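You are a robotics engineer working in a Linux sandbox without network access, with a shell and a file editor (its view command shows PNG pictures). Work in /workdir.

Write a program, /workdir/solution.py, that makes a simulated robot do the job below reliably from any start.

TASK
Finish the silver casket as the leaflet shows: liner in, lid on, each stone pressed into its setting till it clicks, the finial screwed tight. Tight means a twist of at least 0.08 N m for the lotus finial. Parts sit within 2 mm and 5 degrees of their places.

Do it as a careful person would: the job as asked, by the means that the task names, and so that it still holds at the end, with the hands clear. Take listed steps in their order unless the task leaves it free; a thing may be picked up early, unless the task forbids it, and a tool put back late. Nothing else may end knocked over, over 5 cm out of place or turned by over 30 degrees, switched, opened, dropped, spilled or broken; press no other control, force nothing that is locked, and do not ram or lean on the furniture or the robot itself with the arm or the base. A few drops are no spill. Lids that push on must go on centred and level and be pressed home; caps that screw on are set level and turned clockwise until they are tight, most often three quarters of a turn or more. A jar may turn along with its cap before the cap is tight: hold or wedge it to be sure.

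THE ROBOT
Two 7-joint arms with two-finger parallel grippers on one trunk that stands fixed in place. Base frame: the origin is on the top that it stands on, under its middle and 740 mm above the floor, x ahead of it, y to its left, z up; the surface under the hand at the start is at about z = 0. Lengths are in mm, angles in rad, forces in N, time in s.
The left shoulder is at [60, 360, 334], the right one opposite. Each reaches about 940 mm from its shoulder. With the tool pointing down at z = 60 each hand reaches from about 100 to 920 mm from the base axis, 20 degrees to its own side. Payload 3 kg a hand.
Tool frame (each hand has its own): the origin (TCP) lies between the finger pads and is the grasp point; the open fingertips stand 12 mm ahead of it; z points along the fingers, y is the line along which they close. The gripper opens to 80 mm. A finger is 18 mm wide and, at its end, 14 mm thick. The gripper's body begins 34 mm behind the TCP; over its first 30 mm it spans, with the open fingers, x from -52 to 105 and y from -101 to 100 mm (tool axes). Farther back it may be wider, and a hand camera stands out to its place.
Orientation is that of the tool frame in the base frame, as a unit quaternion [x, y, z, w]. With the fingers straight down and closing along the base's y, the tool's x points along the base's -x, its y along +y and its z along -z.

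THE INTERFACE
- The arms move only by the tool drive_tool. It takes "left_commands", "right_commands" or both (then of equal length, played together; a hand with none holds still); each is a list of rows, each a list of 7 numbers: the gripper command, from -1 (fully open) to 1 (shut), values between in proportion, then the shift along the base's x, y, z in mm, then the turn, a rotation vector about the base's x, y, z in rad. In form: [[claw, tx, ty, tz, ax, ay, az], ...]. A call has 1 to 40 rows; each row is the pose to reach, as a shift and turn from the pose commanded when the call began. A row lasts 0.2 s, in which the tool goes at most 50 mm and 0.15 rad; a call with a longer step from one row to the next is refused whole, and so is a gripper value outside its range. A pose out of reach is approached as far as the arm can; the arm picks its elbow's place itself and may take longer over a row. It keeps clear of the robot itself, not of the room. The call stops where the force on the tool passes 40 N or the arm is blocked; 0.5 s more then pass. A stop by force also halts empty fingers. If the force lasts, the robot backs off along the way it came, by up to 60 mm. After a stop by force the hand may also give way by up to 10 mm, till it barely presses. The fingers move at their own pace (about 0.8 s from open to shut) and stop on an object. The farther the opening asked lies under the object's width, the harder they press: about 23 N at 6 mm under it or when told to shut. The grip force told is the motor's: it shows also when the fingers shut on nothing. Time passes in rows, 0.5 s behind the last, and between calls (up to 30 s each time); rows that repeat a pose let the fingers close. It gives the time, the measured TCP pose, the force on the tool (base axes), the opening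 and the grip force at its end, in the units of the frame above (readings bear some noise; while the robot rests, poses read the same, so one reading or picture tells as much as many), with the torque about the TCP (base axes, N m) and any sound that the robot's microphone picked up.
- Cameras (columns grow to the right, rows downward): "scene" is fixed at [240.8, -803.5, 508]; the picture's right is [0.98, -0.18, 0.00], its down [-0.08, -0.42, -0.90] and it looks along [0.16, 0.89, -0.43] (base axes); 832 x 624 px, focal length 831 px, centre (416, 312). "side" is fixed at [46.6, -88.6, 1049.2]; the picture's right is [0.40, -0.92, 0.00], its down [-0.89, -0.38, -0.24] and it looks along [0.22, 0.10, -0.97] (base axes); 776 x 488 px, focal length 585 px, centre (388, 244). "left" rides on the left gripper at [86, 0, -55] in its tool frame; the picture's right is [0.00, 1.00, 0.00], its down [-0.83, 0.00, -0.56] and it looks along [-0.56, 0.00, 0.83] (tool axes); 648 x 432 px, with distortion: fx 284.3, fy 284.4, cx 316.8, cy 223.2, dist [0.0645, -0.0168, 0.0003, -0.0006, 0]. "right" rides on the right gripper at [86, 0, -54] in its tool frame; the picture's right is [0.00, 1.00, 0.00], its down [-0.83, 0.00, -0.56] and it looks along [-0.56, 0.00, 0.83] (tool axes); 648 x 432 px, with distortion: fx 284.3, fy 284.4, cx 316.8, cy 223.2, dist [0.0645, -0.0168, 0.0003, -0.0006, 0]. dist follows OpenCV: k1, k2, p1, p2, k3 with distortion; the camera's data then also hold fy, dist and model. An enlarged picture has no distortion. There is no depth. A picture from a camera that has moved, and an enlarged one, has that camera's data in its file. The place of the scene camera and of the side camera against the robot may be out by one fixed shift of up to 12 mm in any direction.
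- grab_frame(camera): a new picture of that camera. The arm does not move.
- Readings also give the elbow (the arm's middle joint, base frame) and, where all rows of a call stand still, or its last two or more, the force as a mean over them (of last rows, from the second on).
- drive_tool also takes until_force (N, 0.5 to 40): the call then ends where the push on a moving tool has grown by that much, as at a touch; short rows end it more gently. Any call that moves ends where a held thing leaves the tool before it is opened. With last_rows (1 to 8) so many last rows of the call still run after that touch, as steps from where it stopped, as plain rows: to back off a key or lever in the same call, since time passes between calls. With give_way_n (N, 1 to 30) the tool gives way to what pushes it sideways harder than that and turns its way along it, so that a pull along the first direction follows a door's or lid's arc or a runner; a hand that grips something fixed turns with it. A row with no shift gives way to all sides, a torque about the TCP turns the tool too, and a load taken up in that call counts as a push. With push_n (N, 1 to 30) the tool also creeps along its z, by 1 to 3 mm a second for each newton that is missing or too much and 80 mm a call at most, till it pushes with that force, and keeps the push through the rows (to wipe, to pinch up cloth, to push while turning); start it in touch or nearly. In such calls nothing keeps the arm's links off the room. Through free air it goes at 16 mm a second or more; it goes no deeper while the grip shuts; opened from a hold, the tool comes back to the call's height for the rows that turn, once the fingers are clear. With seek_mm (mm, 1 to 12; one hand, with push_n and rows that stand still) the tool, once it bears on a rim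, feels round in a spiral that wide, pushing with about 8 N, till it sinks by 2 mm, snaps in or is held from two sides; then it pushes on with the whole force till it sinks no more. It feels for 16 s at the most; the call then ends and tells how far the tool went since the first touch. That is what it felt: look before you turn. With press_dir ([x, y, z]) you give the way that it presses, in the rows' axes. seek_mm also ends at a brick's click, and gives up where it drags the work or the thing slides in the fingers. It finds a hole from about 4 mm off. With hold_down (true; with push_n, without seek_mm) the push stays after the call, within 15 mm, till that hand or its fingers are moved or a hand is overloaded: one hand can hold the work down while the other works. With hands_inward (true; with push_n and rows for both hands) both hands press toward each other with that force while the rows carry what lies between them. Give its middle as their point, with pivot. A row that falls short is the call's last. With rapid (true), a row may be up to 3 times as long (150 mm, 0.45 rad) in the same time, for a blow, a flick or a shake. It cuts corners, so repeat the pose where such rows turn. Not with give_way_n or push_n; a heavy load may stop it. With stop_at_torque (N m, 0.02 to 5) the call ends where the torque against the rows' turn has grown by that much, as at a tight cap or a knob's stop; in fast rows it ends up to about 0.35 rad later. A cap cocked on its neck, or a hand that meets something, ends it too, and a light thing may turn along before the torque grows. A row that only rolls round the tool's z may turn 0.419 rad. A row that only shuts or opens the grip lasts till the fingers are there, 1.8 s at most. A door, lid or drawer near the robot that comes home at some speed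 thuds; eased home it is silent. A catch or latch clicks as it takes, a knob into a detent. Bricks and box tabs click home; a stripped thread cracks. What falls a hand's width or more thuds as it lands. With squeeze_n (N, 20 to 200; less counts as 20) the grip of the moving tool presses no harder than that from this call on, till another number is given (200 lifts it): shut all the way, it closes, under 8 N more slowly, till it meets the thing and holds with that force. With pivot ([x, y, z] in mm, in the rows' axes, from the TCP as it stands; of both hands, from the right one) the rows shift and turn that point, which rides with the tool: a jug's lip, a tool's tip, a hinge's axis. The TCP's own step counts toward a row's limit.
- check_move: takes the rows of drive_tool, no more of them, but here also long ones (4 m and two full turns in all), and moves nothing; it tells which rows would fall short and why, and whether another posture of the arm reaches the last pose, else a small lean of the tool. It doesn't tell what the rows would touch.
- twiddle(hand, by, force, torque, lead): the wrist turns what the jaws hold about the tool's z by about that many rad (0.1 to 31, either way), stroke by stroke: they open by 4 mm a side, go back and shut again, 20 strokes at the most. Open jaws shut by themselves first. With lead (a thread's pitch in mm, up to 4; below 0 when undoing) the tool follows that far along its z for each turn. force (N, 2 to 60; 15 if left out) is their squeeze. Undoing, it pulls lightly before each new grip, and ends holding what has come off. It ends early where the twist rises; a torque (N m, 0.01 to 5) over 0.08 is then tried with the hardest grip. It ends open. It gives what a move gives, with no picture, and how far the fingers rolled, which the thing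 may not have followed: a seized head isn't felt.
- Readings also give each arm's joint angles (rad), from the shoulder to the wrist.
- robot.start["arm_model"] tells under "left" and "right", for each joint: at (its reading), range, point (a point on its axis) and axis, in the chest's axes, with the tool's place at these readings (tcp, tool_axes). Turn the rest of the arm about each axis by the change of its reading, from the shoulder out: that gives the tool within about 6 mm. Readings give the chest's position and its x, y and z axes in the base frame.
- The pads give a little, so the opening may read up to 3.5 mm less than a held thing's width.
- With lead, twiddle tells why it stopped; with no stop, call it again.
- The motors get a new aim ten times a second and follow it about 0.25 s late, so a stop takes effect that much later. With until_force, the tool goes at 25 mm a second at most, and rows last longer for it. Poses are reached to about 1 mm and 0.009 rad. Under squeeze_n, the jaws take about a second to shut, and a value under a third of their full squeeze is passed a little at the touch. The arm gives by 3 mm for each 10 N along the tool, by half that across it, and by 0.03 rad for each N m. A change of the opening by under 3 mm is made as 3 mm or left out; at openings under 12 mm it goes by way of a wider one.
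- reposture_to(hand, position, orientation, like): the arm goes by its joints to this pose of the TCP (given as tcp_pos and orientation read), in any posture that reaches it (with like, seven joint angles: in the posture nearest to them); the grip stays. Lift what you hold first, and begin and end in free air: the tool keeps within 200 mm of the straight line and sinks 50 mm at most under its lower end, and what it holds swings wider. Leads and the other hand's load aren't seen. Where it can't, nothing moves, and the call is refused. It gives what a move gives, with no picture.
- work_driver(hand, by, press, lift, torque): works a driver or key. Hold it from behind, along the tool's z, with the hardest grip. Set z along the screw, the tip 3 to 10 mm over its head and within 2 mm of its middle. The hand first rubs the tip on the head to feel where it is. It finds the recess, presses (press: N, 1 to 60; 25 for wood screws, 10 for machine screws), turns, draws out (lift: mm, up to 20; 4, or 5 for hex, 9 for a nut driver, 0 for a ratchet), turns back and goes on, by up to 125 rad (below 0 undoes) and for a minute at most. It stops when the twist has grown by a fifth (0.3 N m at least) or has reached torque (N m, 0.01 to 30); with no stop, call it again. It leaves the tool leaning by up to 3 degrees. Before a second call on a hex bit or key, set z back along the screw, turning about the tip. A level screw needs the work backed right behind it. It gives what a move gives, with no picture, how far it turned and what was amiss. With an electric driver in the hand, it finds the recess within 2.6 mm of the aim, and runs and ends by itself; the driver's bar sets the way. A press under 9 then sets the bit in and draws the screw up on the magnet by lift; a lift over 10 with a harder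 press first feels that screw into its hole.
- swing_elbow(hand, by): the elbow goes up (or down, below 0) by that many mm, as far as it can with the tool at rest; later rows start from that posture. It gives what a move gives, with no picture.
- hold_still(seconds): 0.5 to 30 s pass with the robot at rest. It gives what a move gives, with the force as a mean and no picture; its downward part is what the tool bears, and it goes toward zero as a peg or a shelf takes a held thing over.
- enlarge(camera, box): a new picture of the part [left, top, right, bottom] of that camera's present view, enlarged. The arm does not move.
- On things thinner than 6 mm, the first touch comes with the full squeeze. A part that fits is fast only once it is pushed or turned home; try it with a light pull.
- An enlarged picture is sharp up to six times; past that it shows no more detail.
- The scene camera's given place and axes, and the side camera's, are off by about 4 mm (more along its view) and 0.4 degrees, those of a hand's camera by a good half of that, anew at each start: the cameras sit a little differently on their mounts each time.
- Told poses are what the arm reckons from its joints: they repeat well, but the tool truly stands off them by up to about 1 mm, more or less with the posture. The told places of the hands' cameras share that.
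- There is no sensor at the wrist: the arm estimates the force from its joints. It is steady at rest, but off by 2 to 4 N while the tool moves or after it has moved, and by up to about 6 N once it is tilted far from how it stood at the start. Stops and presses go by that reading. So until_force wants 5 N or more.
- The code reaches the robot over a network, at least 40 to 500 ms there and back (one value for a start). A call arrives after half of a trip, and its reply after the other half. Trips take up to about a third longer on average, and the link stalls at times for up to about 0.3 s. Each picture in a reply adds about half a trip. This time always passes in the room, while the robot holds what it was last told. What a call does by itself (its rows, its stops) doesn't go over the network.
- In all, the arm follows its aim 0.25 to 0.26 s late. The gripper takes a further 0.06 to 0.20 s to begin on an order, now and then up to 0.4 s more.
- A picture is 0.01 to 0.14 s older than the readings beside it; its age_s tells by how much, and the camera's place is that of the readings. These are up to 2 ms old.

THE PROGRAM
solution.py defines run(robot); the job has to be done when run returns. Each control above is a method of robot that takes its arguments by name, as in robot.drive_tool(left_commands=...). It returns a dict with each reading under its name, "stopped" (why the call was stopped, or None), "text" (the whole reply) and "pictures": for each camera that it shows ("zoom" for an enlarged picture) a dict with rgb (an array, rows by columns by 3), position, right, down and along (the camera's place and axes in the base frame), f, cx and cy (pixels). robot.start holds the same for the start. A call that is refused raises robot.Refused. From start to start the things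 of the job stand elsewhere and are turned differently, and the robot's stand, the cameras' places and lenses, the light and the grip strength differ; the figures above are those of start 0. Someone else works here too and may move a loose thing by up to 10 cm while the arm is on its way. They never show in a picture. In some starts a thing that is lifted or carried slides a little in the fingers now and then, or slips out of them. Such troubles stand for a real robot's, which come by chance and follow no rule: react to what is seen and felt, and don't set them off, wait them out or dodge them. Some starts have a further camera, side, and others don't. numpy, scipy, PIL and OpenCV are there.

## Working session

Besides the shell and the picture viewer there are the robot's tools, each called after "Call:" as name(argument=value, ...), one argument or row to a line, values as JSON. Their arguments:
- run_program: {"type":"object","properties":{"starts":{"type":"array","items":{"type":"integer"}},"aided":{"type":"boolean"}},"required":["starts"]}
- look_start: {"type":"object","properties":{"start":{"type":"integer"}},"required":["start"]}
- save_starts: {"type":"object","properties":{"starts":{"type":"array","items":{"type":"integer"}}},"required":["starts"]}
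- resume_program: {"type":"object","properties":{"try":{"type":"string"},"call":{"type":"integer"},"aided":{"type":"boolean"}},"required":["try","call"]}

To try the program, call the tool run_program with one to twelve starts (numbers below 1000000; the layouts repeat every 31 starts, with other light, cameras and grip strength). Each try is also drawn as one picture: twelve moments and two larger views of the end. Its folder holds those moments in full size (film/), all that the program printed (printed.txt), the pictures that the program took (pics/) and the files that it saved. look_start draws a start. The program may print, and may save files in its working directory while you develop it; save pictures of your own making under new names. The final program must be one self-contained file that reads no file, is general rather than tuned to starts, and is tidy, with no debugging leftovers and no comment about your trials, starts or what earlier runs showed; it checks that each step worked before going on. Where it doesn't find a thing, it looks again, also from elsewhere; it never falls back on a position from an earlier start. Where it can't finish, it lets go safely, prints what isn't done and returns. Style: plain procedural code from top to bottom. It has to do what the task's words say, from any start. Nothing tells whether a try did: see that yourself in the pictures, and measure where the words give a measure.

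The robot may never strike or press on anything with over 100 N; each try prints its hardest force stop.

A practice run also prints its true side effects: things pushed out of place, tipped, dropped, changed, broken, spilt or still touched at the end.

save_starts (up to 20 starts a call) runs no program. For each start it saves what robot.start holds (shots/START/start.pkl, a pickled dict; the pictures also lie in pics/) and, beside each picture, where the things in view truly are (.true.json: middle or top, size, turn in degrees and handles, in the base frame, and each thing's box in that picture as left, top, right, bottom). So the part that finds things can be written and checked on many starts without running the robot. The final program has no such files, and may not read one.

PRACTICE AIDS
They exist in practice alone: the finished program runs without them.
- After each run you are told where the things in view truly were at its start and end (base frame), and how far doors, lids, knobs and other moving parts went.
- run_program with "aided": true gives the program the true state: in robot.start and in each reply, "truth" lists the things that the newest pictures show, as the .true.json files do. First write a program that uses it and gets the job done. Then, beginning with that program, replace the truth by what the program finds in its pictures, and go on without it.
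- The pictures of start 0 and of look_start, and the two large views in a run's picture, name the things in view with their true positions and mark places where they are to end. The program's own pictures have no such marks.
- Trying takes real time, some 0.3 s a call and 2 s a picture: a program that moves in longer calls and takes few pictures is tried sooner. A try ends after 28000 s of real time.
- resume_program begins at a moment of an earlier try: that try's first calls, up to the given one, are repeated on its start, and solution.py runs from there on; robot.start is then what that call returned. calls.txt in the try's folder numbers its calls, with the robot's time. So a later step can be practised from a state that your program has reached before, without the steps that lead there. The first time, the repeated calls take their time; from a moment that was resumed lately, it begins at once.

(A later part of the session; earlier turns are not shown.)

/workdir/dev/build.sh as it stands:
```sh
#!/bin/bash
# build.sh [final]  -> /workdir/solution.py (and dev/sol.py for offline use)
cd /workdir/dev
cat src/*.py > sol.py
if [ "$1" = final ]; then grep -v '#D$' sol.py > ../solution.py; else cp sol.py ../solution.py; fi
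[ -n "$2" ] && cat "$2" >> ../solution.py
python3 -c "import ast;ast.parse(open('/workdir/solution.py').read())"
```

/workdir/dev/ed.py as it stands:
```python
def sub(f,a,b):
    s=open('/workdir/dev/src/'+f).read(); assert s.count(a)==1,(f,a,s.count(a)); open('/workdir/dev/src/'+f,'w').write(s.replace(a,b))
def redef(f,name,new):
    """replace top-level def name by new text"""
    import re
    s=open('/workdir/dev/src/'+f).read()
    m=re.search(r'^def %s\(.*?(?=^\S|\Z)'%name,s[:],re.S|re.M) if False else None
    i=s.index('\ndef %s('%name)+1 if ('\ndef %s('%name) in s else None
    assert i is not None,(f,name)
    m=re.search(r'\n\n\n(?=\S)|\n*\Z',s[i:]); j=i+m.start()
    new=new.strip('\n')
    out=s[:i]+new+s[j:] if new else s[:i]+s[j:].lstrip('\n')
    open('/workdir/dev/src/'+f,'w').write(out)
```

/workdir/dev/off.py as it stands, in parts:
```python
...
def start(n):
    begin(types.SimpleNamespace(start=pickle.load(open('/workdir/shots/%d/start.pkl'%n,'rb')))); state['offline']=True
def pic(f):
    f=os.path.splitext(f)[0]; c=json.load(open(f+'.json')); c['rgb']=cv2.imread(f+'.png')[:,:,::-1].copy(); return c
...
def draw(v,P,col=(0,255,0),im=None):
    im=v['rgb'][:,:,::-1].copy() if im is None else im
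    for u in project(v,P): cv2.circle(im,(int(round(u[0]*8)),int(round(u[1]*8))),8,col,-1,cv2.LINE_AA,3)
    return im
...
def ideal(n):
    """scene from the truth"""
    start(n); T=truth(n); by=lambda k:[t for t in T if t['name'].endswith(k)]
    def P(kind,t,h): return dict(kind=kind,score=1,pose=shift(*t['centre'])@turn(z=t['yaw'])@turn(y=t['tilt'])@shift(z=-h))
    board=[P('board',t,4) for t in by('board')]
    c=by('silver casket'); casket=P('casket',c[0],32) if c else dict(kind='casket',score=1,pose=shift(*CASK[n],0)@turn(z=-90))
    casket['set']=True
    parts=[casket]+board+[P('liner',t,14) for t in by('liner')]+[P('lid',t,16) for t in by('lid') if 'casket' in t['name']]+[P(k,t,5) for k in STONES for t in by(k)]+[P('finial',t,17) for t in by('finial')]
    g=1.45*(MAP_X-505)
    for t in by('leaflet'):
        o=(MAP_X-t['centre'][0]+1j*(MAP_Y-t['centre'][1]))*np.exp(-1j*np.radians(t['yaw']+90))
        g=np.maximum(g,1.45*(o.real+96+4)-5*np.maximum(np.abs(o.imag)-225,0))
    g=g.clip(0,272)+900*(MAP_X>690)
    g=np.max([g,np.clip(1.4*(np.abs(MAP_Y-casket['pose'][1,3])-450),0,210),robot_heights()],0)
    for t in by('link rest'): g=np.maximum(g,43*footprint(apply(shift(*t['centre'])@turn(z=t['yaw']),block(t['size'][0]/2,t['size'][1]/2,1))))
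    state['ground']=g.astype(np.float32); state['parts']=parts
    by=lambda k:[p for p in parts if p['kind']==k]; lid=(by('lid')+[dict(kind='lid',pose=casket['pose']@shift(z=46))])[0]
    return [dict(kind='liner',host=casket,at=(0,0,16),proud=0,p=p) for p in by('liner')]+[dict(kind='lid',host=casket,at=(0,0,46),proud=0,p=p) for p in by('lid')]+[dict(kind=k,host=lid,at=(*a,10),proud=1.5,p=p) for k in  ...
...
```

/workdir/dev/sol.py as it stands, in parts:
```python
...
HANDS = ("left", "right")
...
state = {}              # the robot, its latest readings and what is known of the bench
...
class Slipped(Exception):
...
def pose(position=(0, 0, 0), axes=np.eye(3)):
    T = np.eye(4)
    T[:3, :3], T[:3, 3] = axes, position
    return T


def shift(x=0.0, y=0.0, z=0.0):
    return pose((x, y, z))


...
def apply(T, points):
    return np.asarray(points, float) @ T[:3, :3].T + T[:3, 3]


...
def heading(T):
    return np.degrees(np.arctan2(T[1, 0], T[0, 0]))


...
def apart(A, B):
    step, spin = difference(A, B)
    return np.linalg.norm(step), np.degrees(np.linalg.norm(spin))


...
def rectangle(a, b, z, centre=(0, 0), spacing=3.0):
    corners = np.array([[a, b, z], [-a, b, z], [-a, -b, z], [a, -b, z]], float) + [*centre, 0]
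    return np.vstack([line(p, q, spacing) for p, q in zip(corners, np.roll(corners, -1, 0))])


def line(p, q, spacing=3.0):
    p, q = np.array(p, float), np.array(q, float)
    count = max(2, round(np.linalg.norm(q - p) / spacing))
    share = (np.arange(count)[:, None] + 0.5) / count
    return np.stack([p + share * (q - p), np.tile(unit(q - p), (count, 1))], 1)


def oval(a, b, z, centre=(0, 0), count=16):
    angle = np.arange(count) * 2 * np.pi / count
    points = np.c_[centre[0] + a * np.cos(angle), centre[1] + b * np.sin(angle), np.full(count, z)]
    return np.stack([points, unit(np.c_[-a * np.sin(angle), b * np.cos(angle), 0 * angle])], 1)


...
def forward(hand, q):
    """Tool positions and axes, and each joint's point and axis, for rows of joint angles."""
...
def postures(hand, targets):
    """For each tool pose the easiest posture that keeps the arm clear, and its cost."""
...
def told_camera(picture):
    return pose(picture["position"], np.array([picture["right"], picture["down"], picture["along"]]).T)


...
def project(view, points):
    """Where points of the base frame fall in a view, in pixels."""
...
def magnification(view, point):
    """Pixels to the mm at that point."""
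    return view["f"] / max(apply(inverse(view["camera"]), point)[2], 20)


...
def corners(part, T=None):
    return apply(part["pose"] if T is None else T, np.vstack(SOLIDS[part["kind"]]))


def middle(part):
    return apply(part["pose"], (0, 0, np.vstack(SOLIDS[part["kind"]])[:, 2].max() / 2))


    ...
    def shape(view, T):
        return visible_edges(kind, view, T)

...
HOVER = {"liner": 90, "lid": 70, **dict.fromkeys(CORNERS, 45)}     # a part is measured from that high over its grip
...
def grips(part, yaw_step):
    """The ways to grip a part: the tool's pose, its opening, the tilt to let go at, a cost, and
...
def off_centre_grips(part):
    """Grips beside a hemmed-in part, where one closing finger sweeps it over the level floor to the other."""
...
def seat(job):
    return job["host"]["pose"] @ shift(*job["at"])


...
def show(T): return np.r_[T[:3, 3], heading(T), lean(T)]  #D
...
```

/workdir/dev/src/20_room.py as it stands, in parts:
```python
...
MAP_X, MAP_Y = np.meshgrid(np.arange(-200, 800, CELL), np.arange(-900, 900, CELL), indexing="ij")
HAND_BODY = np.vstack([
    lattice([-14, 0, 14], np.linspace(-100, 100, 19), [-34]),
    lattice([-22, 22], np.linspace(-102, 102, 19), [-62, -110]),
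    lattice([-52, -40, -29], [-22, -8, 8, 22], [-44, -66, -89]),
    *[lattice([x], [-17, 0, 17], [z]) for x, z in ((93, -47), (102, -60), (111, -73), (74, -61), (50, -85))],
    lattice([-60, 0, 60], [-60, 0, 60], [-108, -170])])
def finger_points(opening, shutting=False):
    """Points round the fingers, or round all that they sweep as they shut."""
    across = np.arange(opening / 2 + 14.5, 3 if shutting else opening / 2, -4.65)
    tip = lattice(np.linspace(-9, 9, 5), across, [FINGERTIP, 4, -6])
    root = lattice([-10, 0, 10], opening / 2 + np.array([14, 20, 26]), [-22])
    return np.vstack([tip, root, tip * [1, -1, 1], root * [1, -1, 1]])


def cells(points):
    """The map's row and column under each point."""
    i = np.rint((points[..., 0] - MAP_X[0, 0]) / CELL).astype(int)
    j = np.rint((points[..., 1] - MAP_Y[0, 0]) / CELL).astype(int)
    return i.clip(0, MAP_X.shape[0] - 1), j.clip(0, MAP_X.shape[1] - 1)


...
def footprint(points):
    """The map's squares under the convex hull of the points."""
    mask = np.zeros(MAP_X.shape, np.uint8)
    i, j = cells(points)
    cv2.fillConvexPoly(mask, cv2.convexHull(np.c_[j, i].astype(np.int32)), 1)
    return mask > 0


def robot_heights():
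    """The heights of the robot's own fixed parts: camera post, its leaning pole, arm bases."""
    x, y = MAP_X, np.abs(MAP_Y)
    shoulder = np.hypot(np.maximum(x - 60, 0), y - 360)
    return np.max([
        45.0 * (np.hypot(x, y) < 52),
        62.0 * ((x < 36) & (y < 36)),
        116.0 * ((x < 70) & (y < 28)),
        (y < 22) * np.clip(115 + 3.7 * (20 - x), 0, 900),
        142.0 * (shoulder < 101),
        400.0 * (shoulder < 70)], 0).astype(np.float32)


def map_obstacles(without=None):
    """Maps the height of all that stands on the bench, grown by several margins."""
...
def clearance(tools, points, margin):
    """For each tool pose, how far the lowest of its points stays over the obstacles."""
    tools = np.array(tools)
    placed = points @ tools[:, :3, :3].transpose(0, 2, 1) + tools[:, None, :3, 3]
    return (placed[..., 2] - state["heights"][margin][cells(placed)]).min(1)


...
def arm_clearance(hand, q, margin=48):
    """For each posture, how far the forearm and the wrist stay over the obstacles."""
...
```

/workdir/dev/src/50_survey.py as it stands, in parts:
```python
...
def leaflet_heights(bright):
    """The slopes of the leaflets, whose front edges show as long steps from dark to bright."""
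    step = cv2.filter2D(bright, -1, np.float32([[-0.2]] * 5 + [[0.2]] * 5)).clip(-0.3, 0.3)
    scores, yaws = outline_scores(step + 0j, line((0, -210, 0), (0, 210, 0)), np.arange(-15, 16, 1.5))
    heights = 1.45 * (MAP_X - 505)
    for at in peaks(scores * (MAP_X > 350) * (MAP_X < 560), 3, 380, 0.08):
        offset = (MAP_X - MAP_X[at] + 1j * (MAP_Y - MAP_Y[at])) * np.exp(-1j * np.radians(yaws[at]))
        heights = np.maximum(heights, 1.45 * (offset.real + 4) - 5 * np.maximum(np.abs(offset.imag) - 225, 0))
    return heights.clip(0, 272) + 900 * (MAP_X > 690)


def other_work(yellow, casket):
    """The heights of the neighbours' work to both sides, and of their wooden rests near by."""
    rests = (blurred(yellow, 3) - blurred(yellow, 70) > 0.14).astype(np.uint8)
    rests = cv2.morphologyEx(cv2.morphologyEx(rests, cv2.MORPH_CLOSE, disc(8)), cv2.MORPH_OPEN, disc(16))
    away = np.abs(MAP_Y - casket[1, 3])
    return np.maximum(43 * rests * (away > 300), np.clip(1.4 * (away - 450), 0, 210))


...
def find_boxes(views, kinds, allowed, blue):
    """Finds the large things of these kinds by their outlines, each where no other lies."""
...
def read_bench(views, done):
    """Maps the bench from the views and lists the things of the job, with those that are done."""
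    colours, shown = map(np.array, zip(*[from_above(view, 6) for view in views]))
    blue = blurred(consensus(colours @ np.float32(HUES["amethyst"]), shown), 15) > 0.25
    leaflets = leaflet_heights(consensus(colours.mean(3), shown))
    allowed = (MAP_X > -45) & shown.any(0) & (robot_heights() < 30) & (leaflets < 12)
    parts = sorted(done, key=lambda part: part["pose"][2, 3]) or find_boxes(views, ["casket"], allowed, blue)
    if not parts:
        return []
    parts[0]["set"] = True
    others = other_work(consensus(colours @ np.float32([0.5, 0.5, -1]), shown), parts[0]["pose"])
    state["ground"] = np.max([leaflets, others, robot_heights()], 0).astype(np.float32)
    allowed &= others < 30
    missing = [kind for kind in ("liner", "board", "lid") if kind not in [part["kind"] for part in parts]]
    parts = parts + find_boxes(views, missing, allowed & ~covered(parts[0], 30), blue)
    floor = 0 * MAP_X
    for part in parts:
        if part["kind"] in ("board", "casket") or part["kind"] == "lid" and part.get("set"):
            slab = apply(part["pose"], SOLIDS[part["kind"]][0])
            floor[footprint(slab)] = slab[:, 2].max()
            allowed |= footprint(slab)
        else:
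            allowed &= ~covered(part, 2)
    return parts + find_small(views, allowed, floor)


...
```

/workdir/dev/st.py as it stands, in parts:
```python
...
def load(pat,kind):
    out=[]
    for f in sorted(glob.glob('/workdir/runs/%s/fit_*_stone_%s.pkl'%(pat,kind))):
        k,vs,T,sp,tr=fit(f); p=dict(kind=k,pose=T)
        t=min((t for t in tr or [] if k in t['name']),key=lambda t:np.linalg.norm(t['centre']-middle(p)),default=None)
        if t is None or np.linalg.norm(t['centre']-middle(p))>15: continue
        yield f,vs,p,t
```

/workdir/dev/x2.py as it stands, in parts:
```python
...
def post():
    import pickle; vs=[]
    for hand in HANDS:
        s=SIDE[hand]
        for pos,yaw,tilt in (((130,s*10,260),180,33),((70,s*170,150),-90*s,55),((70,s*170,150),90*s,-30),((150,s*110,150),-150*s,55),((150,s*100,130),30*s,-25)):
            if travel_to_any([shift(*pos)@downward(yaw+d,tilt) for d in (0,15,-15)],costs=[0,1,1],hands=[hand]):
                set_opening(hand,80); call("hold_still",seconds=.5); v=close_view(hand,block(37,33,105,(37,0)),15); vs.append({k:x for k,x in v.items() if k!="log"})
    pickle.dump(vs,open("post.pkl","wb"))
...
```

View /workdir/v/a.png

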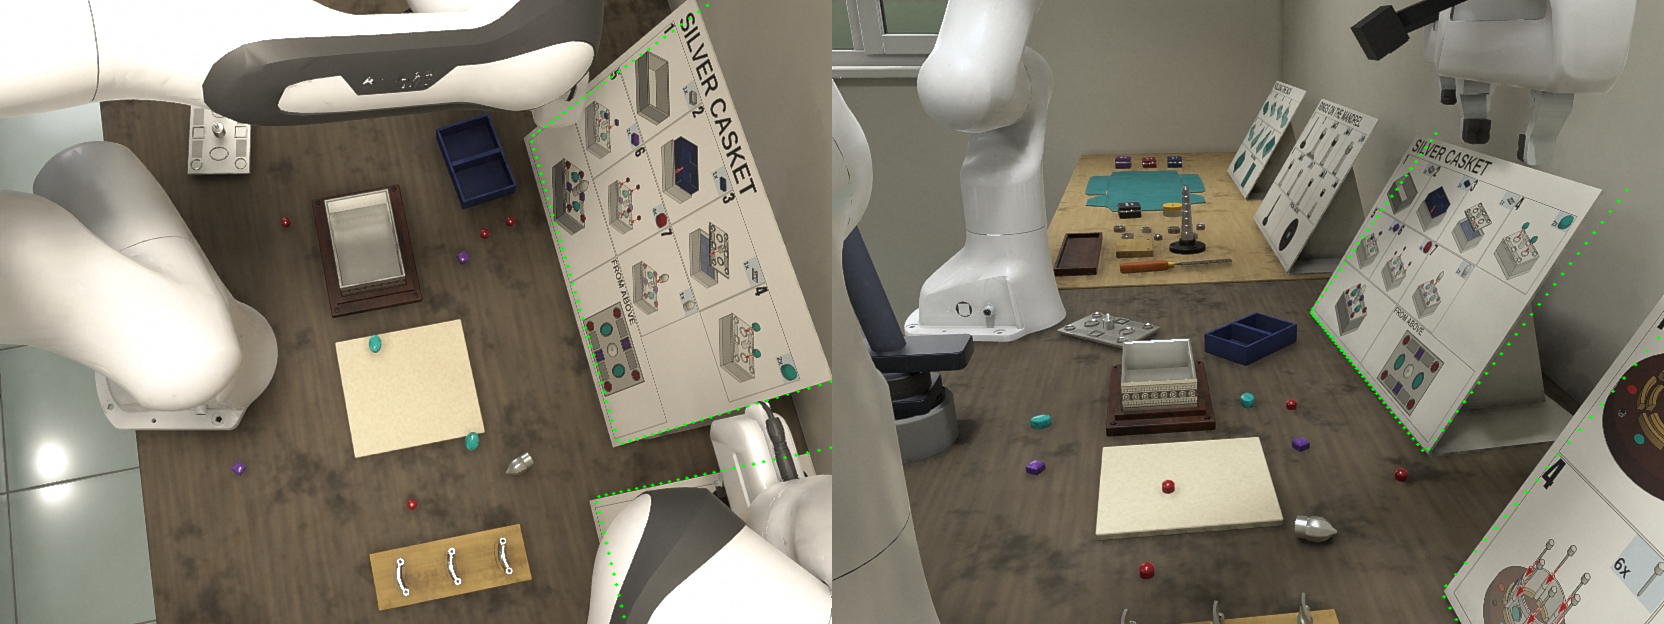

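```bash
cd /workdir/dev; cat > _e.py <<'E'
from ed import *
sub('50_survey.py','    heights = 1.45 * (MAP_X - 505)\n','    heights = 1.75 * (MAP_X - 600)\n')
sub('50_survey.py','1.45 * (offset.real + 4)','1.75 * (offset.real + 3)')
sub('50_survey.py','''    return np.maximum(43 * rests * (away > 300), np.clip(1.4 * (away - 450), 0, 210))''','''    return np.max([43 * rests * (away > 300), np.clip(1.4 * (away - 450), 0, 210),
                   np.clip(1.75 * (MAP_X - 490), 0, 272) * (away > 400)], 0)''')
sub('50_survey.py','''find_boxes(views, ["casket"], allowed, blue)''','''find_boxes(views, ["casket"], allowed & (MAP_X < 500), blue)''')
E
python3 _e.py; sed -i 's/g=1.45\*(MAP_X-505)/g=1.75*(MAP_X-600)/; s/1.45\*(o.real+96+4)/1.75*(o.real+96+3)/' off.py; ./build.sh dev; cat x2.py | sed -n '/post/,+12p' | head -40; ls ../runs/029_start*/post.pkl
```

```text
def post():
    import pickle; vs=[]
    for hand in HANDS:
        s=SIDE[hand]
        for pos,yaw,tilt in (((130,s*10,260),180,33),((70,s*170,150),-90*s,55),((70,s*170,150),90*s,-30),((150,s*110,150),-150*s,55),((150,s*100,130),30*s,-25)):
            if travel_to_any([shift(*pos)@downward(yaw+d,tilt) for d in (0,15,-15)],costs=[0,1,1],hands=[hand]):
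                set_opening(hand,80); call("hold_still",seconds=.5); v=close_view(hand,block(37,33,105,(37,0)),15); vs.append({k:x for k,x in v.items() if k!="log"})
    pickle.dump(vs,open("post.pkl","wb"))
def run(robot):
    begin(robot); R=np.random.default_rng(int(abs(robot.start["left_tcp_pos"][0])*10))
    try:
        prepare()
        call("grab_frame",camera="scene")
        if any("garnet" in t["name"] for t in odd): post()
    except Stuck as r: print(r)
../runs/029_start29/post.pkl
../runs/029_start7/post.pkl
```

```bash
cd /workdir/dev; cat > _b.py <<'E'
from off import *
start(7)
vs=pickle.load(open('/workdir/runs/029_start7/post.pkl','rb'))+pickle.load(open('/workdir/runs/029_start29/post.pkl','rb'))
print(len(vs)); tiles=[]
for i,v in enumerate(vs[:9]):
    im=(255*(v['rgb'][:,:,::-1]/255)**.55).astype(np.uint8); print(i,im.shape,v['camera'][:3,3])
    im=draw(v,np.vstack([rectangle(35,28,116,(35,0),6)[:,0],oval(52,52,45,count=40)[:,0]]),im=im)
    t=np.zeros((440,600,3),np.uint8); k=min(600/im.shape[1],440/im.shape[0]); s=cv2.resize(im,None,fx=k,fy=k)[:440,:600]; t[:s.shape[0],:s.shape[1]]=s; tiles.append(t)
tiles+=[0*tiles[0]]*(-len(tiles)%3)
cv2.imwrite('/workdir/v/a.png',np.vstack([np.hstack(tiles[i:i+3]) for i in range(0,len(tiles),3)]))
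E
python3 _b.py
```

```text
13
0 (436, 648, 3) [169.96   9.74 347.18]
1 (436, 648, 3) [ 68.96 173.01 246.35]
2 (436, 648, 3) [ 82.88  31.04 143.26]
3 (436, 648, 3) [174.53  -7.66 353.1 ]
4 (436, 648, 3) [  73.54 -175.06  253.56]
5 (436, 648, 3) [ 77.36 -29.01 143.06]
6 (436, 648, 3) [172.54   7.55 350.45]
7 (436, 648, 3) [ 71.95 174.8  250.49]
8 (436, 648, 3) [154.38 112.4  250.49]
```

View /workdir/v/a.png

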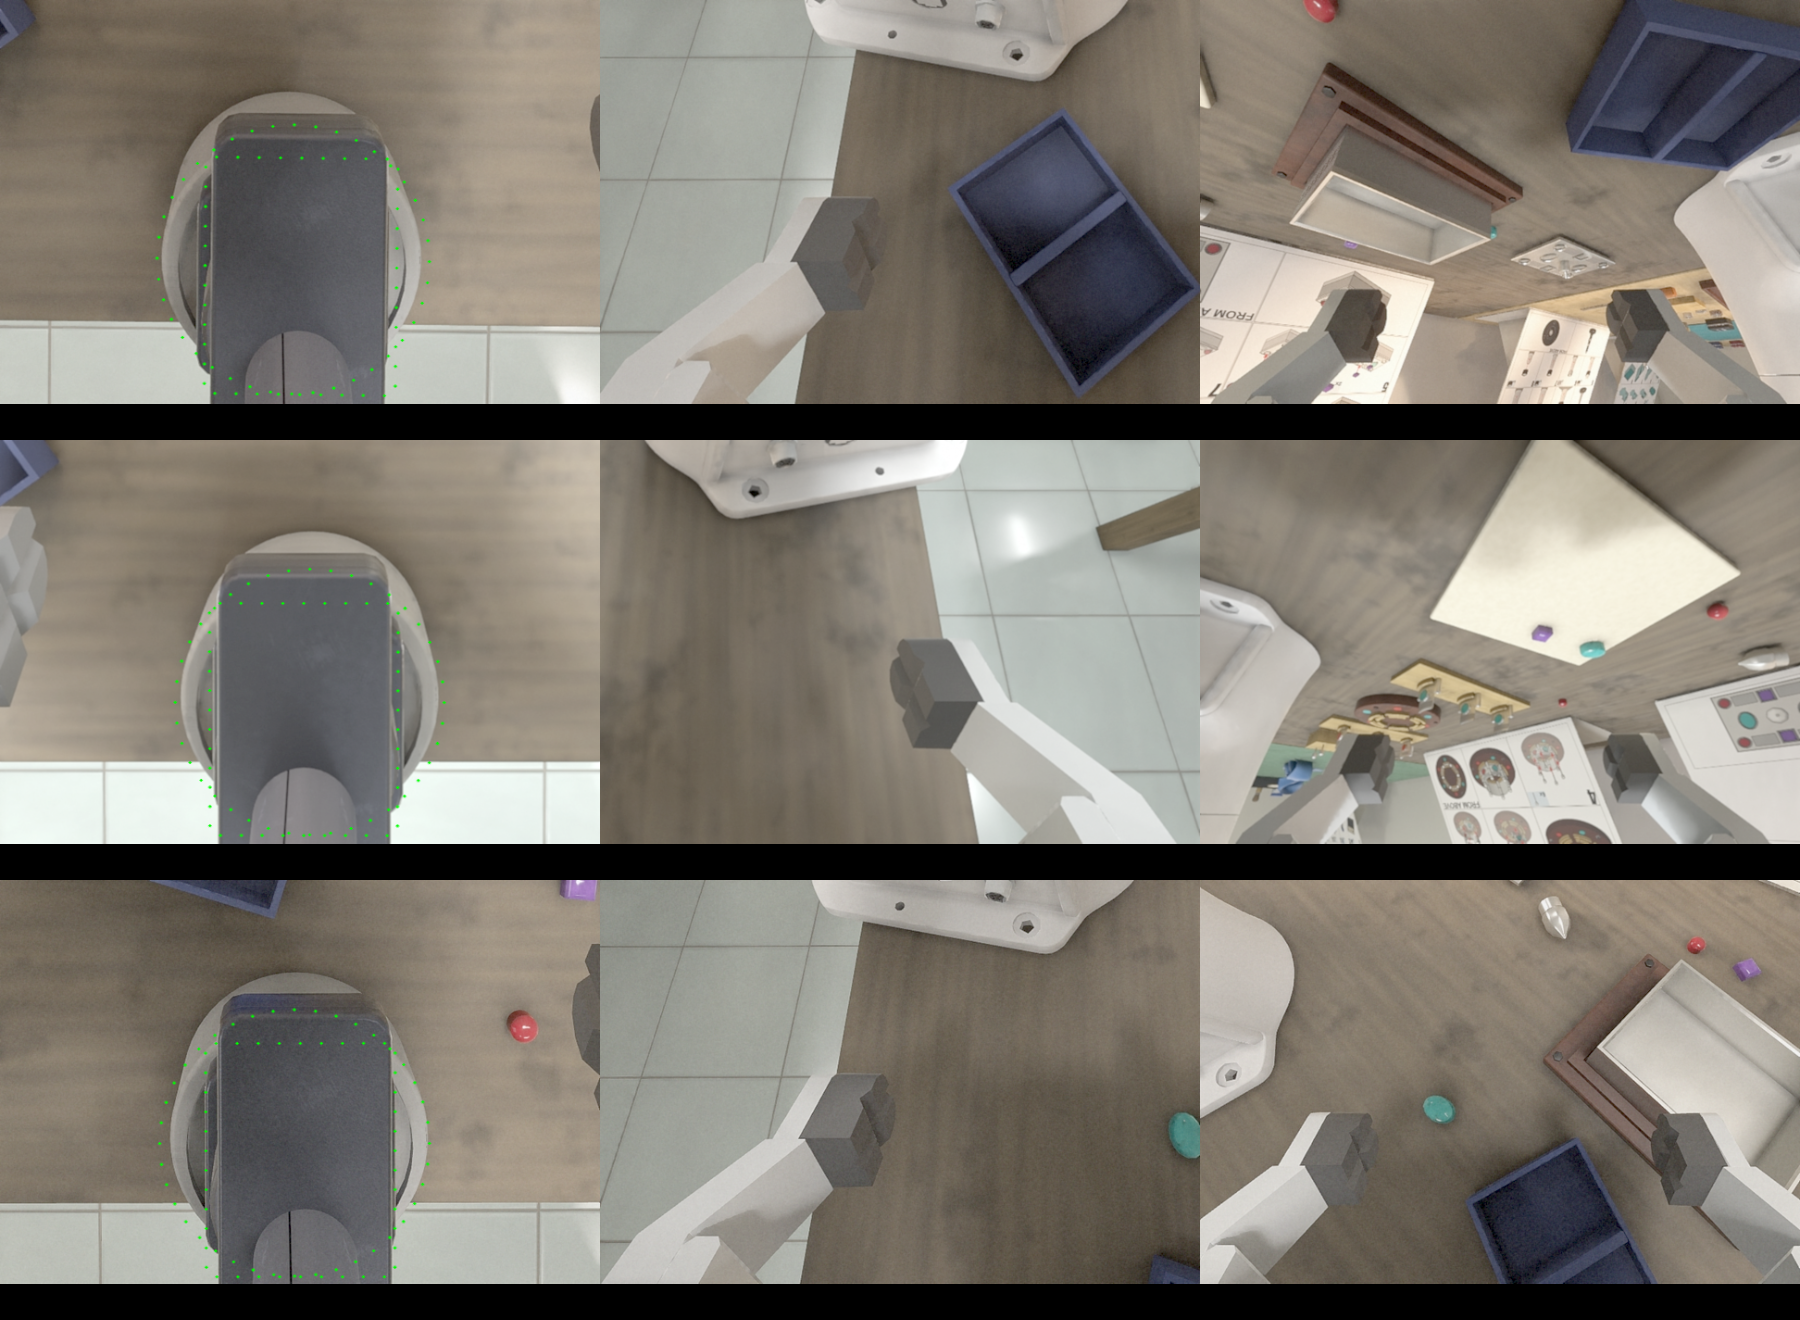

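```bash
cd /workdir/dev; cat > _b.py <<'E'
from off import *
start(7); tiles=[]
for n in range(31):
    c=pic('/workdir/shots/%d/pics/000_scene'%n); v=dict(c,camera=told_camera(c))
    u=project(v,np.array([40,0,70.]))
    if c['position'][2]>800 or not(70<u[0]<760 and 90<u[1]<530): continue
    m=magnification(v,np.array([40,0,70.])); r=int(85*m); N=400; k=N/(2*r)
    im=cv2.resize(cv2.getRectSubPix(c['rgb'][:,:,::-1].copy(),(2*r,2*r),tuple(map(float,u))),(N,N),interpolation=cv2.INTER_CUBIC); im=(255*(im/255)**.55).astype(np.uint8)
    P=np.vstack([rectangle(36,28.5,103,(35.5,0),6)[:,0],line((71.5,-28.5,84),(71.5,28.5,84),6)[:,0],oval(50,50,45,count=40)[:,0],oval(50,50,0,count=40)[:,0]])
    for p in project(v,P): cv2.circle(im,tuple(int(x) for x in ((p-u)*k+N/2-.5)*8),10,(0,255,0),-1,cv2.LINE_AA,3)
    tiles.append(im); print(n,c['position'],end=';')
tiles=tiles[:8]; tiles+=[0*tiles[0]]*(-len(tiles)%4)
cv2.imwrite('/workdir/v/a.png',np.vstack([np.hstack(tiles[i:i+4]) for i in range(0,len(tiles),4)]))
E
python3 _b.py | cut -c1-600
```

```text
0 [240.8, -803.5, 508.0];1 [605.8, 670.1, 624.4];2 [618.3, -732.9, 522.2];4 [327.3, -657.0, 623.6];5 [355.9, -773.4, 346.6];7 [370.0, -608.7, 782.4];8 [192.1, -733.8, 699.2];9 [417.0, -766.9, 440.1];10 [425.5, -586.1, 683.7];11 [-401.7, -552.1, 335.5];12 [521.5, -516.1, 341.9];13 [463.2, 612.8, 662.0];14 [385.6, -707.9, 469.8];15 [164.3, 643.2, 626.4];16 [318.2, -724.9, 542.1];17 [258.9, -751.9, 403.0];19 [233.1, -759.2, 348.3];20 [239.4, -742.3, 680.7];22 [193.1, -558.3, 672.2];23 [557.0, -792.5, 467.7];24 [430.4, 712.0, 618.2];25 [347.2, -679.5, 442.5];26 [352.5, 936.4, 466.4];27 [179.5, -59
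```

View /workdir/v/a.png

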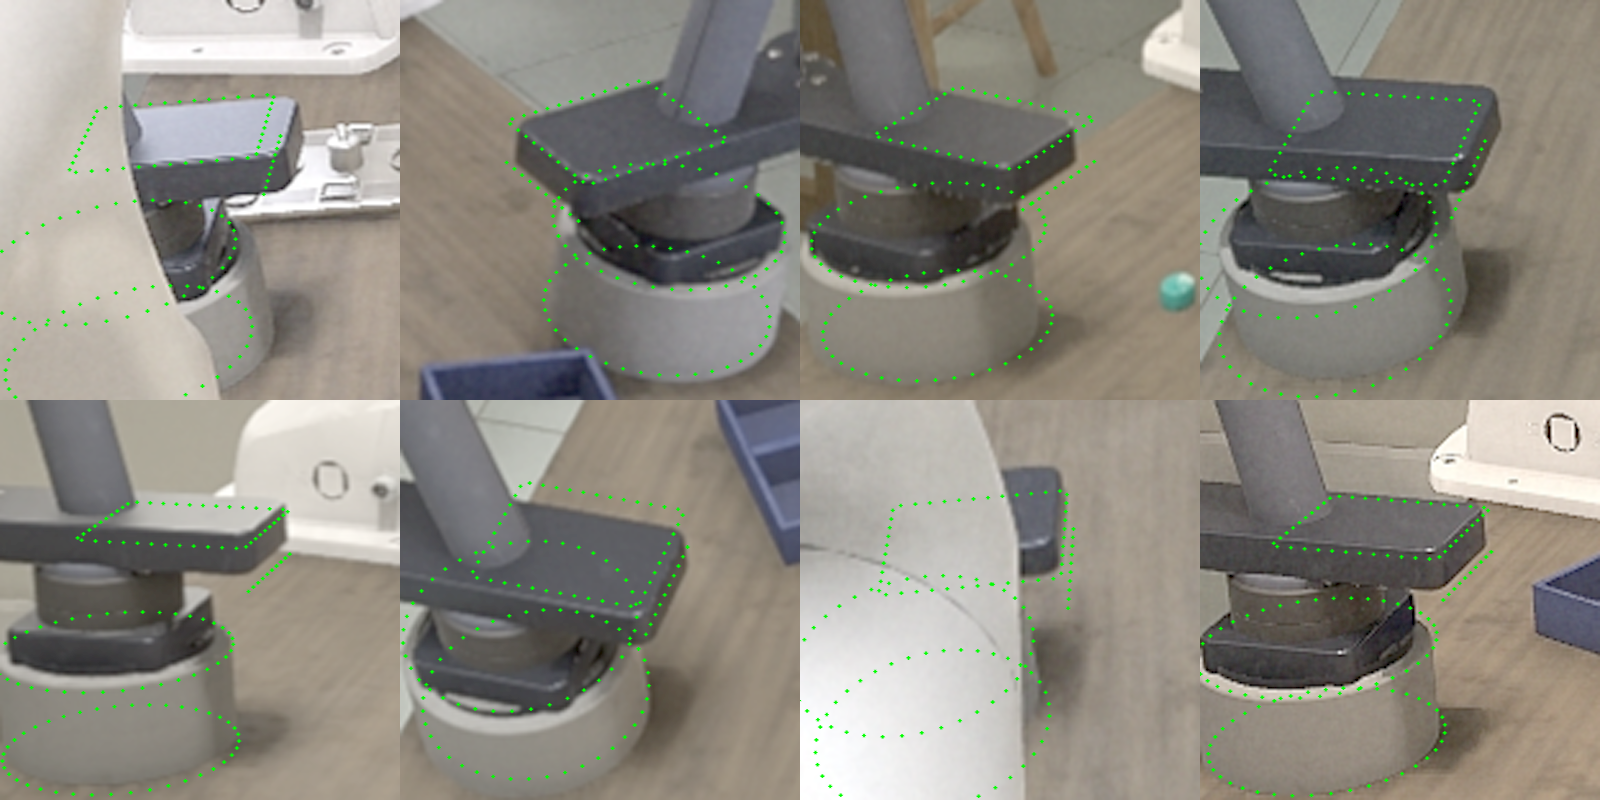

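```bash
cd /workdir/dev; cat > _e.py <<'E'
from ed import *
sub('20_room.py','116.0 * ((x < 70) & (y < 28))','104.0 * ((x < 73) & (y < 29))')
sub('20_room.py','45.0 * (np.hypot(x, y) < 52)','46.0 * (np.hypot(x, y) < 51)')
E
python3 _e.py; ./build.sh dev; cat t_plan.py; cat t_why.py; timeout 500 python3 t_plan.py 27 30 10 17 22 | cut -c1-900
```

```text
from off import *
import sys
for n in [int(a) for a in sys.argv[1:]] or range(31):
    out=[]; jobs=ideal(n); t0=time.time()
    for j in jobs:
        o=best_plan(j['p'],j)
        if not o or o['cost']>7.5: out.append(j['kind'][:3]+str(tuple(middle(j['p'])[:2].round().astype(int).tolist())).replace(' ','')+(':NONE' if not o else ':%s%.1f%s'%(o['hand'][0],o['cost'],'' if o['final'] else '(%d>%d)'%(round(np.degrees(np.arcsin(o['tool'][2,0]))),o['after']))+('w%d'%o['opening'] if o['opening']>45 else '')))
        j['p']['pose']=seat(j)
    print(n,'%.0fs'%(time.time()-t0),' '.join(out),flush=True)
from off import *
import sys
def why(n,kind,xy):
    jobs=ideal(n)
    for j in jobs:
        if j['kind']==kind and np.hypot(*(middle(j['p'])[:2]-xy))<5: break
        j['p']['pose']=seat(j)
    map_obstacles(without=j['p']); G=list(grips(j['p'])); tl=[g['tool'] for g in G]
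    b=clearance(tl,HAND_BODY,4); f=np.array([clearance([g['tool']],finger_points(g['opening']),2)[0] for g in G])
    ok=(b>2.5)&(f>.3)
    print(n,kind,show(j['p']['pose']),len(G),'body ok',(b>2.5).sum(),'fing ok',(f>.3).sum(),'both',ok.sum(),'best body',b[f>.3].max() if (f>.3).any() else None)
    for i in np.flatnonzero(ok)[:8]:
        T=tl[i]; print('    yaw',round((heading(T)+180)%360),'tilt',round(np.degrees(np.arcsin(T[2,0]))),[postures(h,[T,shift(z=HOVER[kind])@T])[1] for h in HANDS])
    h=state['heights'][2]; im=cv2.applyColorMap((np.sqrt(h/150).clip(0,1)*255).astype(np.uint8),cv2.COLORMAP_TURBO)
    i,k=cells(middle(j['p'])); m=footprint(corners(j['p'])); im[m]=255
    return cv2.resize(im[max(i-80,0):i+80,k-80:k+80][::-1,::-1],(400,400),interpolation=0)
if __name__=='__main__':
    ims=[why(*a) for a in [(8,'lid',(186,365)),(10,'amethyst',(103,28)),(12,'finial',(174,217)),(26,'liner',(103,109)),(27,'garnet',(85,5)),(30,'turquoise',(92,14)),(30,'turquoise',(160,-287))]]
    cv2.imwrite('../v/a.png',np.vstack([np.hstack(ims[:4]),np.hstack(ims[4:]+[0*ims[0]])]))
27 3s gar(85,5):NONE fin(63,-126):l12.7(0>0)
30 2s tur(92,14):NONE tur(160,-287):l13.2(-33>-33)w80 gar(218,-321):l10.9(-20>-20)
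10 2s lin(24,152):r8.9(20>20) tur(203,-42):l8.8(20>20) ame(103,28):r12.4(10>10)w80 gar(89,-226):r9.0(47>47)
17 3s tur(134,15):r8.5(0>0) fin(387,-219):l8.2(-27>55)
22 3s lin(227,329):r8.9(40>40) tur(163,203):r8.2 fin(391,313):l15.3(-33>55)
```

```bash
cd /workdir/dev; cat > t_why.py <<'E'
from off import *
import sys,collections
def why(n,kind,xy):
    jobs=ideal(n)
    for j in jobs:
        if j['kind']==kind and np.hypot(*(middle(j['p'])[:2]-xy))<5: break
        j['p']['pose']=seat(j)
    map_obstacles(without=j['p']); G=list(grips(j['p'],7.5))+list(off_centre_grips(j['p'])); tl=[g['tool'] for g in G]
    b=clearance(tl,HAND_BODY,2); f=np.array([clearance([g['tool']],finger_points(g['opening'],True),2)[0] for g in G])
    ok=(b>2.5)&(f>.3)
    print(n,kind,show(j['p']['pose']),len(G),'body ok',(b>2.5).sum(),'fing ok',(f>.3).sum(),'both',ok.sum(),'best body',b[f>.3].max() if (f>.3).any() else None)
    print([(p['kind'],middle(p)[:2]) for p in state['parts'] if np.linalg.norm(middle(p)-middle(j['p']))<170 and p['pose'][2,3]<12])
    idx=np.flatnonzero(ok) if ok.any() else np.argsort(-np.where(f>.3,b,-999))[:6]
    for i in idx[::max(1,len(idx)//8)]:
        T=tl[i]; P=apply(T,HAND_BODY); w=(P[:,2]-state['heights'][2][cells(P)]).argmin()
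        print('    yaw',round((heading(T)+180)%360),'tilt',round(np.degrees(np.arcsin(T[2,0]))),'open',round(G[i]['opening']),'b',round(b[i]),HAND_BODY[w],P[w],[postures(h,[T,shift(z=HOVER[kind])@T])[1] for h in HANDS])
    h=state['heights'][2]; im=cv2.applyColorMap((np.sqrt(h/150).clip(0,1)*255).astype(np.uint8),cv2.COLORMAP_TURBO)
    i,k=cells(middle(j['p'])); m=footprint(corners(j['p'])); im[m]=255
    return cv2.resize(im[max(i-100,0):i+100,k-100:k+100][::-1,::-1],(400,400),interpolation=0)
if __name__=='__main__':
    ims=[why(*a) for a in [(27,'garnet',(85,5)),(30,'turquoise',(92,14))]]
    cv2.imwrite('../v/a.png',np.hstack(ims))
E
python3 t_why.py | sed 's/  */ /g; s/array//g'
```

```text
27 garnet [ 85. 5. 0. 106. 0.] 2725 body ok 130 fing ok 48 both 0 best body -41.05632398657314
[('garnet', ([85., 5.])), ('finial', ([ 63., -126.]))]
 yaw 180 tilt -10 open 80 b -41 [-29. -22. -44.] [66.1 -3. 62.94] [([inf, inf]), ([inf, inf])]
 yaw 180 tilt -10 open 52 b -41 [-29. -8. -44.] [66.1 28. 62.94] [([inf, inf]), ([inf, inf])]
 yaw 180 tilt -10 open 52 b -41 [-29. -22. -44.] [66.1 12. 62.94] [([inf, inf]), ([inf, inf])]
 yaw 180 tilt -10 open 22 b -41 [-29. -22. -44.] [66.1 27. 62.94] [([inf, inf]), ([inf, inf])]
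 yaw 180 tilt -10 open 80 b -41 [-29. 8. -44.] [66.1 27. 62.94] [([inf, inf]), ([inf, inf])]
 yaw 180 tilt -10 open 22 b -41 [-29. -22. -44.] [66.1 27. 62.94] [([inf, inf]), ([inf, inf])]
30 turquoise [92. 14. 1. 86. 0.] 3166 body ok 3 fing ok 487 both 1 best body 26.49957580964626
[('casket', ([213., 10.])), ('turquoise', ([92., 14.])), ('amethyst', ([ 175., -116.])), ('garnet', ([124., 114.]))]
 yaw 348 tilt 10 open 80 b 26 [ 74. -17. -61.] [35.15 36.86 88.5 ] [([inf, inf]), ([inf, inf])]
```

View /workdir/v/a.png

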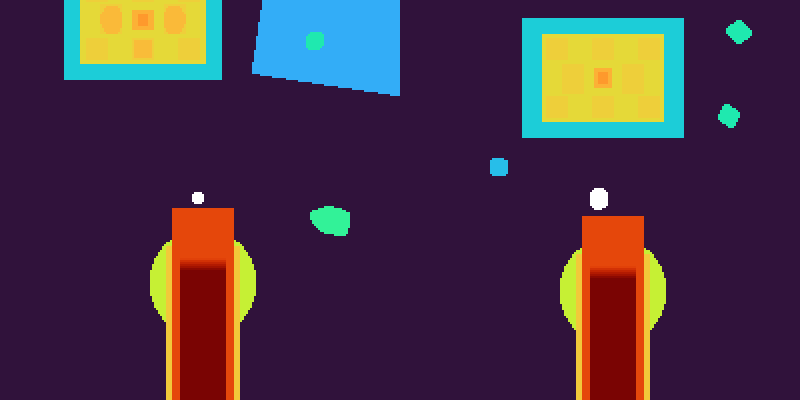

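```bash
cd /workdir/dev; cat > _b.py <<'E'
from off import *
jobs=ideal(27)
for j in jobs:
    if j['kind']=='garnet' and np.hypot(*(middle(j['p'])[:2]-(85,5)))<5: break
    j['p']['pose']=seat(j)
map_obstacles(without=j['p'])
for g in grips(j['p'],15):
    T=g['tool']; yaw=(heading(T)+360)%360-180; tilt=np.degrees(np.arcsin(T[2,0]))
    if abs(yaw)<20 and tilt>25:
        P=apply(T,finger_points(g['opening'],True)); w=(P[:,2]-state['heights'][2][cells(P)]).argmin()
        q,c=postures('left',[T]); q2,c2=postures('right',[T])
        print(round(yaw),round(tilt),T[:3,3],P[w],clearance([T],HAND_BODY,2),c,c2,arm_clearance('left',q),q)
E
python3 _b.py | sed 's/  */ /g; s/array//g' | head -20
```

```text
0 30 [85.43 5. 15.89] [71.63 30.5 10. ] [-0.9] [0.62] [0.57] [46.5] [[1.25 0.36 0.15 2.62 1.08 0.53 0.34]]
0 40 [87.86 5. 15.89] [73.25 30.5 12.48] [6.19] [0.53] [0.5] [36.5] [[1.13 0.4 0.16 2.57 1.05 0.71 0.28]]
0 47 [89.58 5. 15.63] [74.67 30.5 14.03] [7.6] [0.47] [0.44] [15.83] [[1.06 0.45 0.15 2.53 1.03 0.84 0.24]]
15 30 [85.41 5.11 15.89] [73.02 28.19 5.5 ] [-0.9] [0.89] [0.38] [46.5] [[1.27 0.35 0.14 2.65 1.38 0.48 0.32]]
15 40 [87.76 5.74 15.89] [73.71 28.37 6.7 ] [6.19] [0.82] [0.3] [36.5] [[1.17 0.38 0.12 2.62 1.36 0.67 0.23]]
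15 47 [89.43 6.19 15.63] [74.35 28.54 7.44] [7.6] [0.76] [0.26] [15.83] [[1.09 0.42 0.12 2.6 1.33 0.79 0.19]]
-15 30 [85.41 4.89 15.89] [ 73.02 -18.17 5.5 ] [-0.9] [0.42] [0.83] [46.5] [[1.25 0.37 0.13 2.59 0.82 0.59 0.34]]
-15 40 [87.76 4.26 15.89] [ 73.72 -18.35 6.7 ] [6.19] [0.32] [0.78] [36.5] [[1.15 0.43 0.14 2.51 0.79 0.78 0.29]]
-15 47 [89.43 3.81 15.63] [ 74.36 -18.52 7.44] [-10.6] [0.27] [0.72] [15.83] [[1.1 0.48 0.13 2.45 0.78 0.91 0.26]]
```

```bash
cd /workdir/dev; cat > _b.py <<'E'
from off import *
import sol
sol.TILTS=(0,5,10,15,20,25,30,40,47,55,-10,-20,-27,-33)
jobs=ideal(30)
for j in jobs:
    if j['kind']=='turquoise' and np.hypot(*(middle(j['p'])[:2]-(92,14)))<5: break
    j['p']['pose']=seat(j)
map_obstacles(without=j['p']); n=0
for g in list(grips(j['p'],7.5))+list(off_centre_grips(j['p'])):
    T=g['tool']; yaw=(heading(T)+360)%360-180; tilt=np.degrees(np.arcsin(T[2,0]))
    P=apply(T,HAND_BODY); w=(P[:,2]-state['heights'][2][cells(P)]).argmin(); b=clearance([T],HAND_BODY,2)[0]
    F=clearance([T],finger_points(g['opening'],True),2)[0]
    if b>-12 and F>.3:
        q,c=postures('left',[T]); q2,c2=postures('right',[T])
        print(round(yaw),round(tilt),round(g['opening']),T[:3,3],HAND_BODY[w],round(b),c,c2,arm_clearance('left',q),arm_clearance('right',q2),q,apart(pose(*[x[0] for x in forward('left',q)[:2]]),T))
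E
python3 _b.py | sed 's/  */ /g; s/array//g' | head -20
```

```text
-4 25 26 [91.25 14.05 16.73] [ 93. -17. -47.] -5 [inf] [inf] [-8.01] [-8.04] [[1.23 0.33 0.19 2.67 0.99 0.44 0.38]] (1.7613722400597766e-13, 1.8863315111087592e-14)
-4 30 26 [92.43 13.97 16.89] [-52. -8. -66.] -8 [inf] [inf] [-11.87] [-11.9] [[1.19 0.35 0.17 2.64 0.99 0.54 0.33]] (2.597371452343714e-13, 8.046523997724435e-15)
3 25 26 [91.25 13.95 16.73] [ 93. -17. -47.] -5 [inf] [inf] [-8.01] [-8.04] [[1.24 0.33 0.19 2.67 1.13 0.42 0.37]] (4.77506393721677e-13, 1.5155557744137127e-14)
3 30 26 [92.43 14.03 16.89] [-52. -22. -66.] -8 [inf] [inf] [-11.87] [-11.9] [[1.2 0.34 0.17 2.65 1.13 0.51 0.33]] (1.180976748471683e-13, 1.7284470135906512e-14)
11 30 26 [92.42 14.08 16.89] [-52. -22. -66.] -11 [inf] [inf] [-11.87] [-11.9] [[1.24 0.34 0.14 2.66 1.29 0.5 0.31]] (3.5505814107207773e-13, 2.2619471956740275e-14)
-12 10 80 [99.57 41.1 15.58] [ 74. -17. -61.] 26 [inf] [inf] [-45.93] [-45.94] [[1.07 0.31 0.4 2.83 0.57 0.09 0.68]] (1.1649339484985683e-12, 8.227847463670955e-13)
-4 20 80 [92.05 42.06 16.45] [ 93. -17. -47.] -12 [inf] [inf] [-1.56] [-1.58] [[1.27 0.3 0.2 2.75 1.07 0.33 0.34]] (4.204227989386884e-13, 6.59439263168061e-14)
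-4 25 26 [91.25 14.05 16.73] [ 93. -17. -47.] -5 [inf] [inf] [-8.01] [-8.04] [[1.23 0.33 0.19 2.67 0.99 0.44 0.38]] (1.7613722400597766e-13, 1.8863315111087592e-14)
-4 25 54 [92.22 28.02 16.73] [ 93. -17. -47.] -5 [inf] [inf] [-8.01] [-8.04] [[1.23 0.32 0.18 2.7 1.02 0.44 0.34]] (1.7480651024673284e-13, 2.0396063838896382e-14)
-4 25 54 [90.27 0.09 16.73] [ 93. -17. -47.] -9 [inf] [inf] [-8.01] [-8.04] [[1.22 0.35 0.19 2.63 0.95 0.44 0.42]] (3.5243564333432515e-13, 2.335907781955631e-14)
-4 25 80 [93.2 41.98 16.73] [ 93. -17. -47.] -5 [inf] [inf] [-8.01] [-8.04] [[1.24 0.3 0.17 2.73 1.06 0.43 0.29]] (3.1810181708772055e-13, 1.503304834816779e-14)
-4 30 26 [92.43 13.97 16.89] [-52. -8. -66.] -8 [inf] [inf] [-11.87] [-11.9] [[1.19 0.35 0.17 2.64 0.99 0.54 0.33]] (2.597371452343714e-13, 8.046523997724435e-15)
-4 30 54 [93.4 27.94 16.89] [-52. -22. -66.] -8 [inf] [inf] [-11.87] [-11.9] [[1.2 0.33 0.16 2.67 1.01 0.54 0.3 ]] (5.859285502108464e-14, 1.6070792941083614e-14)
-4 30 54 [91.45 0. 16.89] [-52. 8. -66.] -8 [inf] [inf] [-11.87] [-11.9] [[1.19 0.37 0.17 2.6 0.96 0.54 0.37]] (3.771235273494426e-13, 2.9700964624705015e-14)
-4 30 80 [94.38 41.9 16.89] [-52. 22. -66.] -11 [inf] [inf] [-11.87] [-11.9] [[1.2 0.31 0.15 2.71 1.04 0.53 0.26]] (1.953669522672999e-13, 2.3462967507488162e-14)
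-4 30 80 [ 90.47 -13.96 16.89] [-52. 22. -66.] -8 [inf] [inf] [-11.87] [-11.9] [[1.19 0.38 0.18 2.57 0.94 0.55 0.4 ]] (2.770433371051965e-13, 1.4052195274093642e-14)
3 25 26 [91.25 13.95 16.73] [ 93. -17. -47.] -5 [inf] [inf] [-8.01] [-8.04] [[1.24 0.33 0.19 2.67 1.13 0.42 0.37]] (4.77506393721677e-13, 1.5155557744137127e-14)
3 25 54 [90.39 27.96 16.73] [ 93. -17. -47.] -5 [inf] [inf] [-8.01] [-8.04] [[1.26 0.31 0.17 2.7 1.18 0.42 0.33]] (3.0456102948261034e-13, 2.38072280443215e-14)
3 25 54 [92.1 -0.05 16.73] [ 93. -17. -47.] -5 [inf] [inf] [-8.01] [-8.04] [[1.22 0.35 0.2 2.64 1.09 0.42 0.42]] (2.230937297016751e-13, 2.7103096962025372e-14)
3 25 80 [89.53 41.97 16.73] [ 93. -17. -47.] -5 [inf] [inf] [-8.01] [-8.04] [[1.28 0.3 0.15 2.74 1.22 0.42 0.28]] (5.136098584586421e-14, 2.0019336784821804e-14)
```

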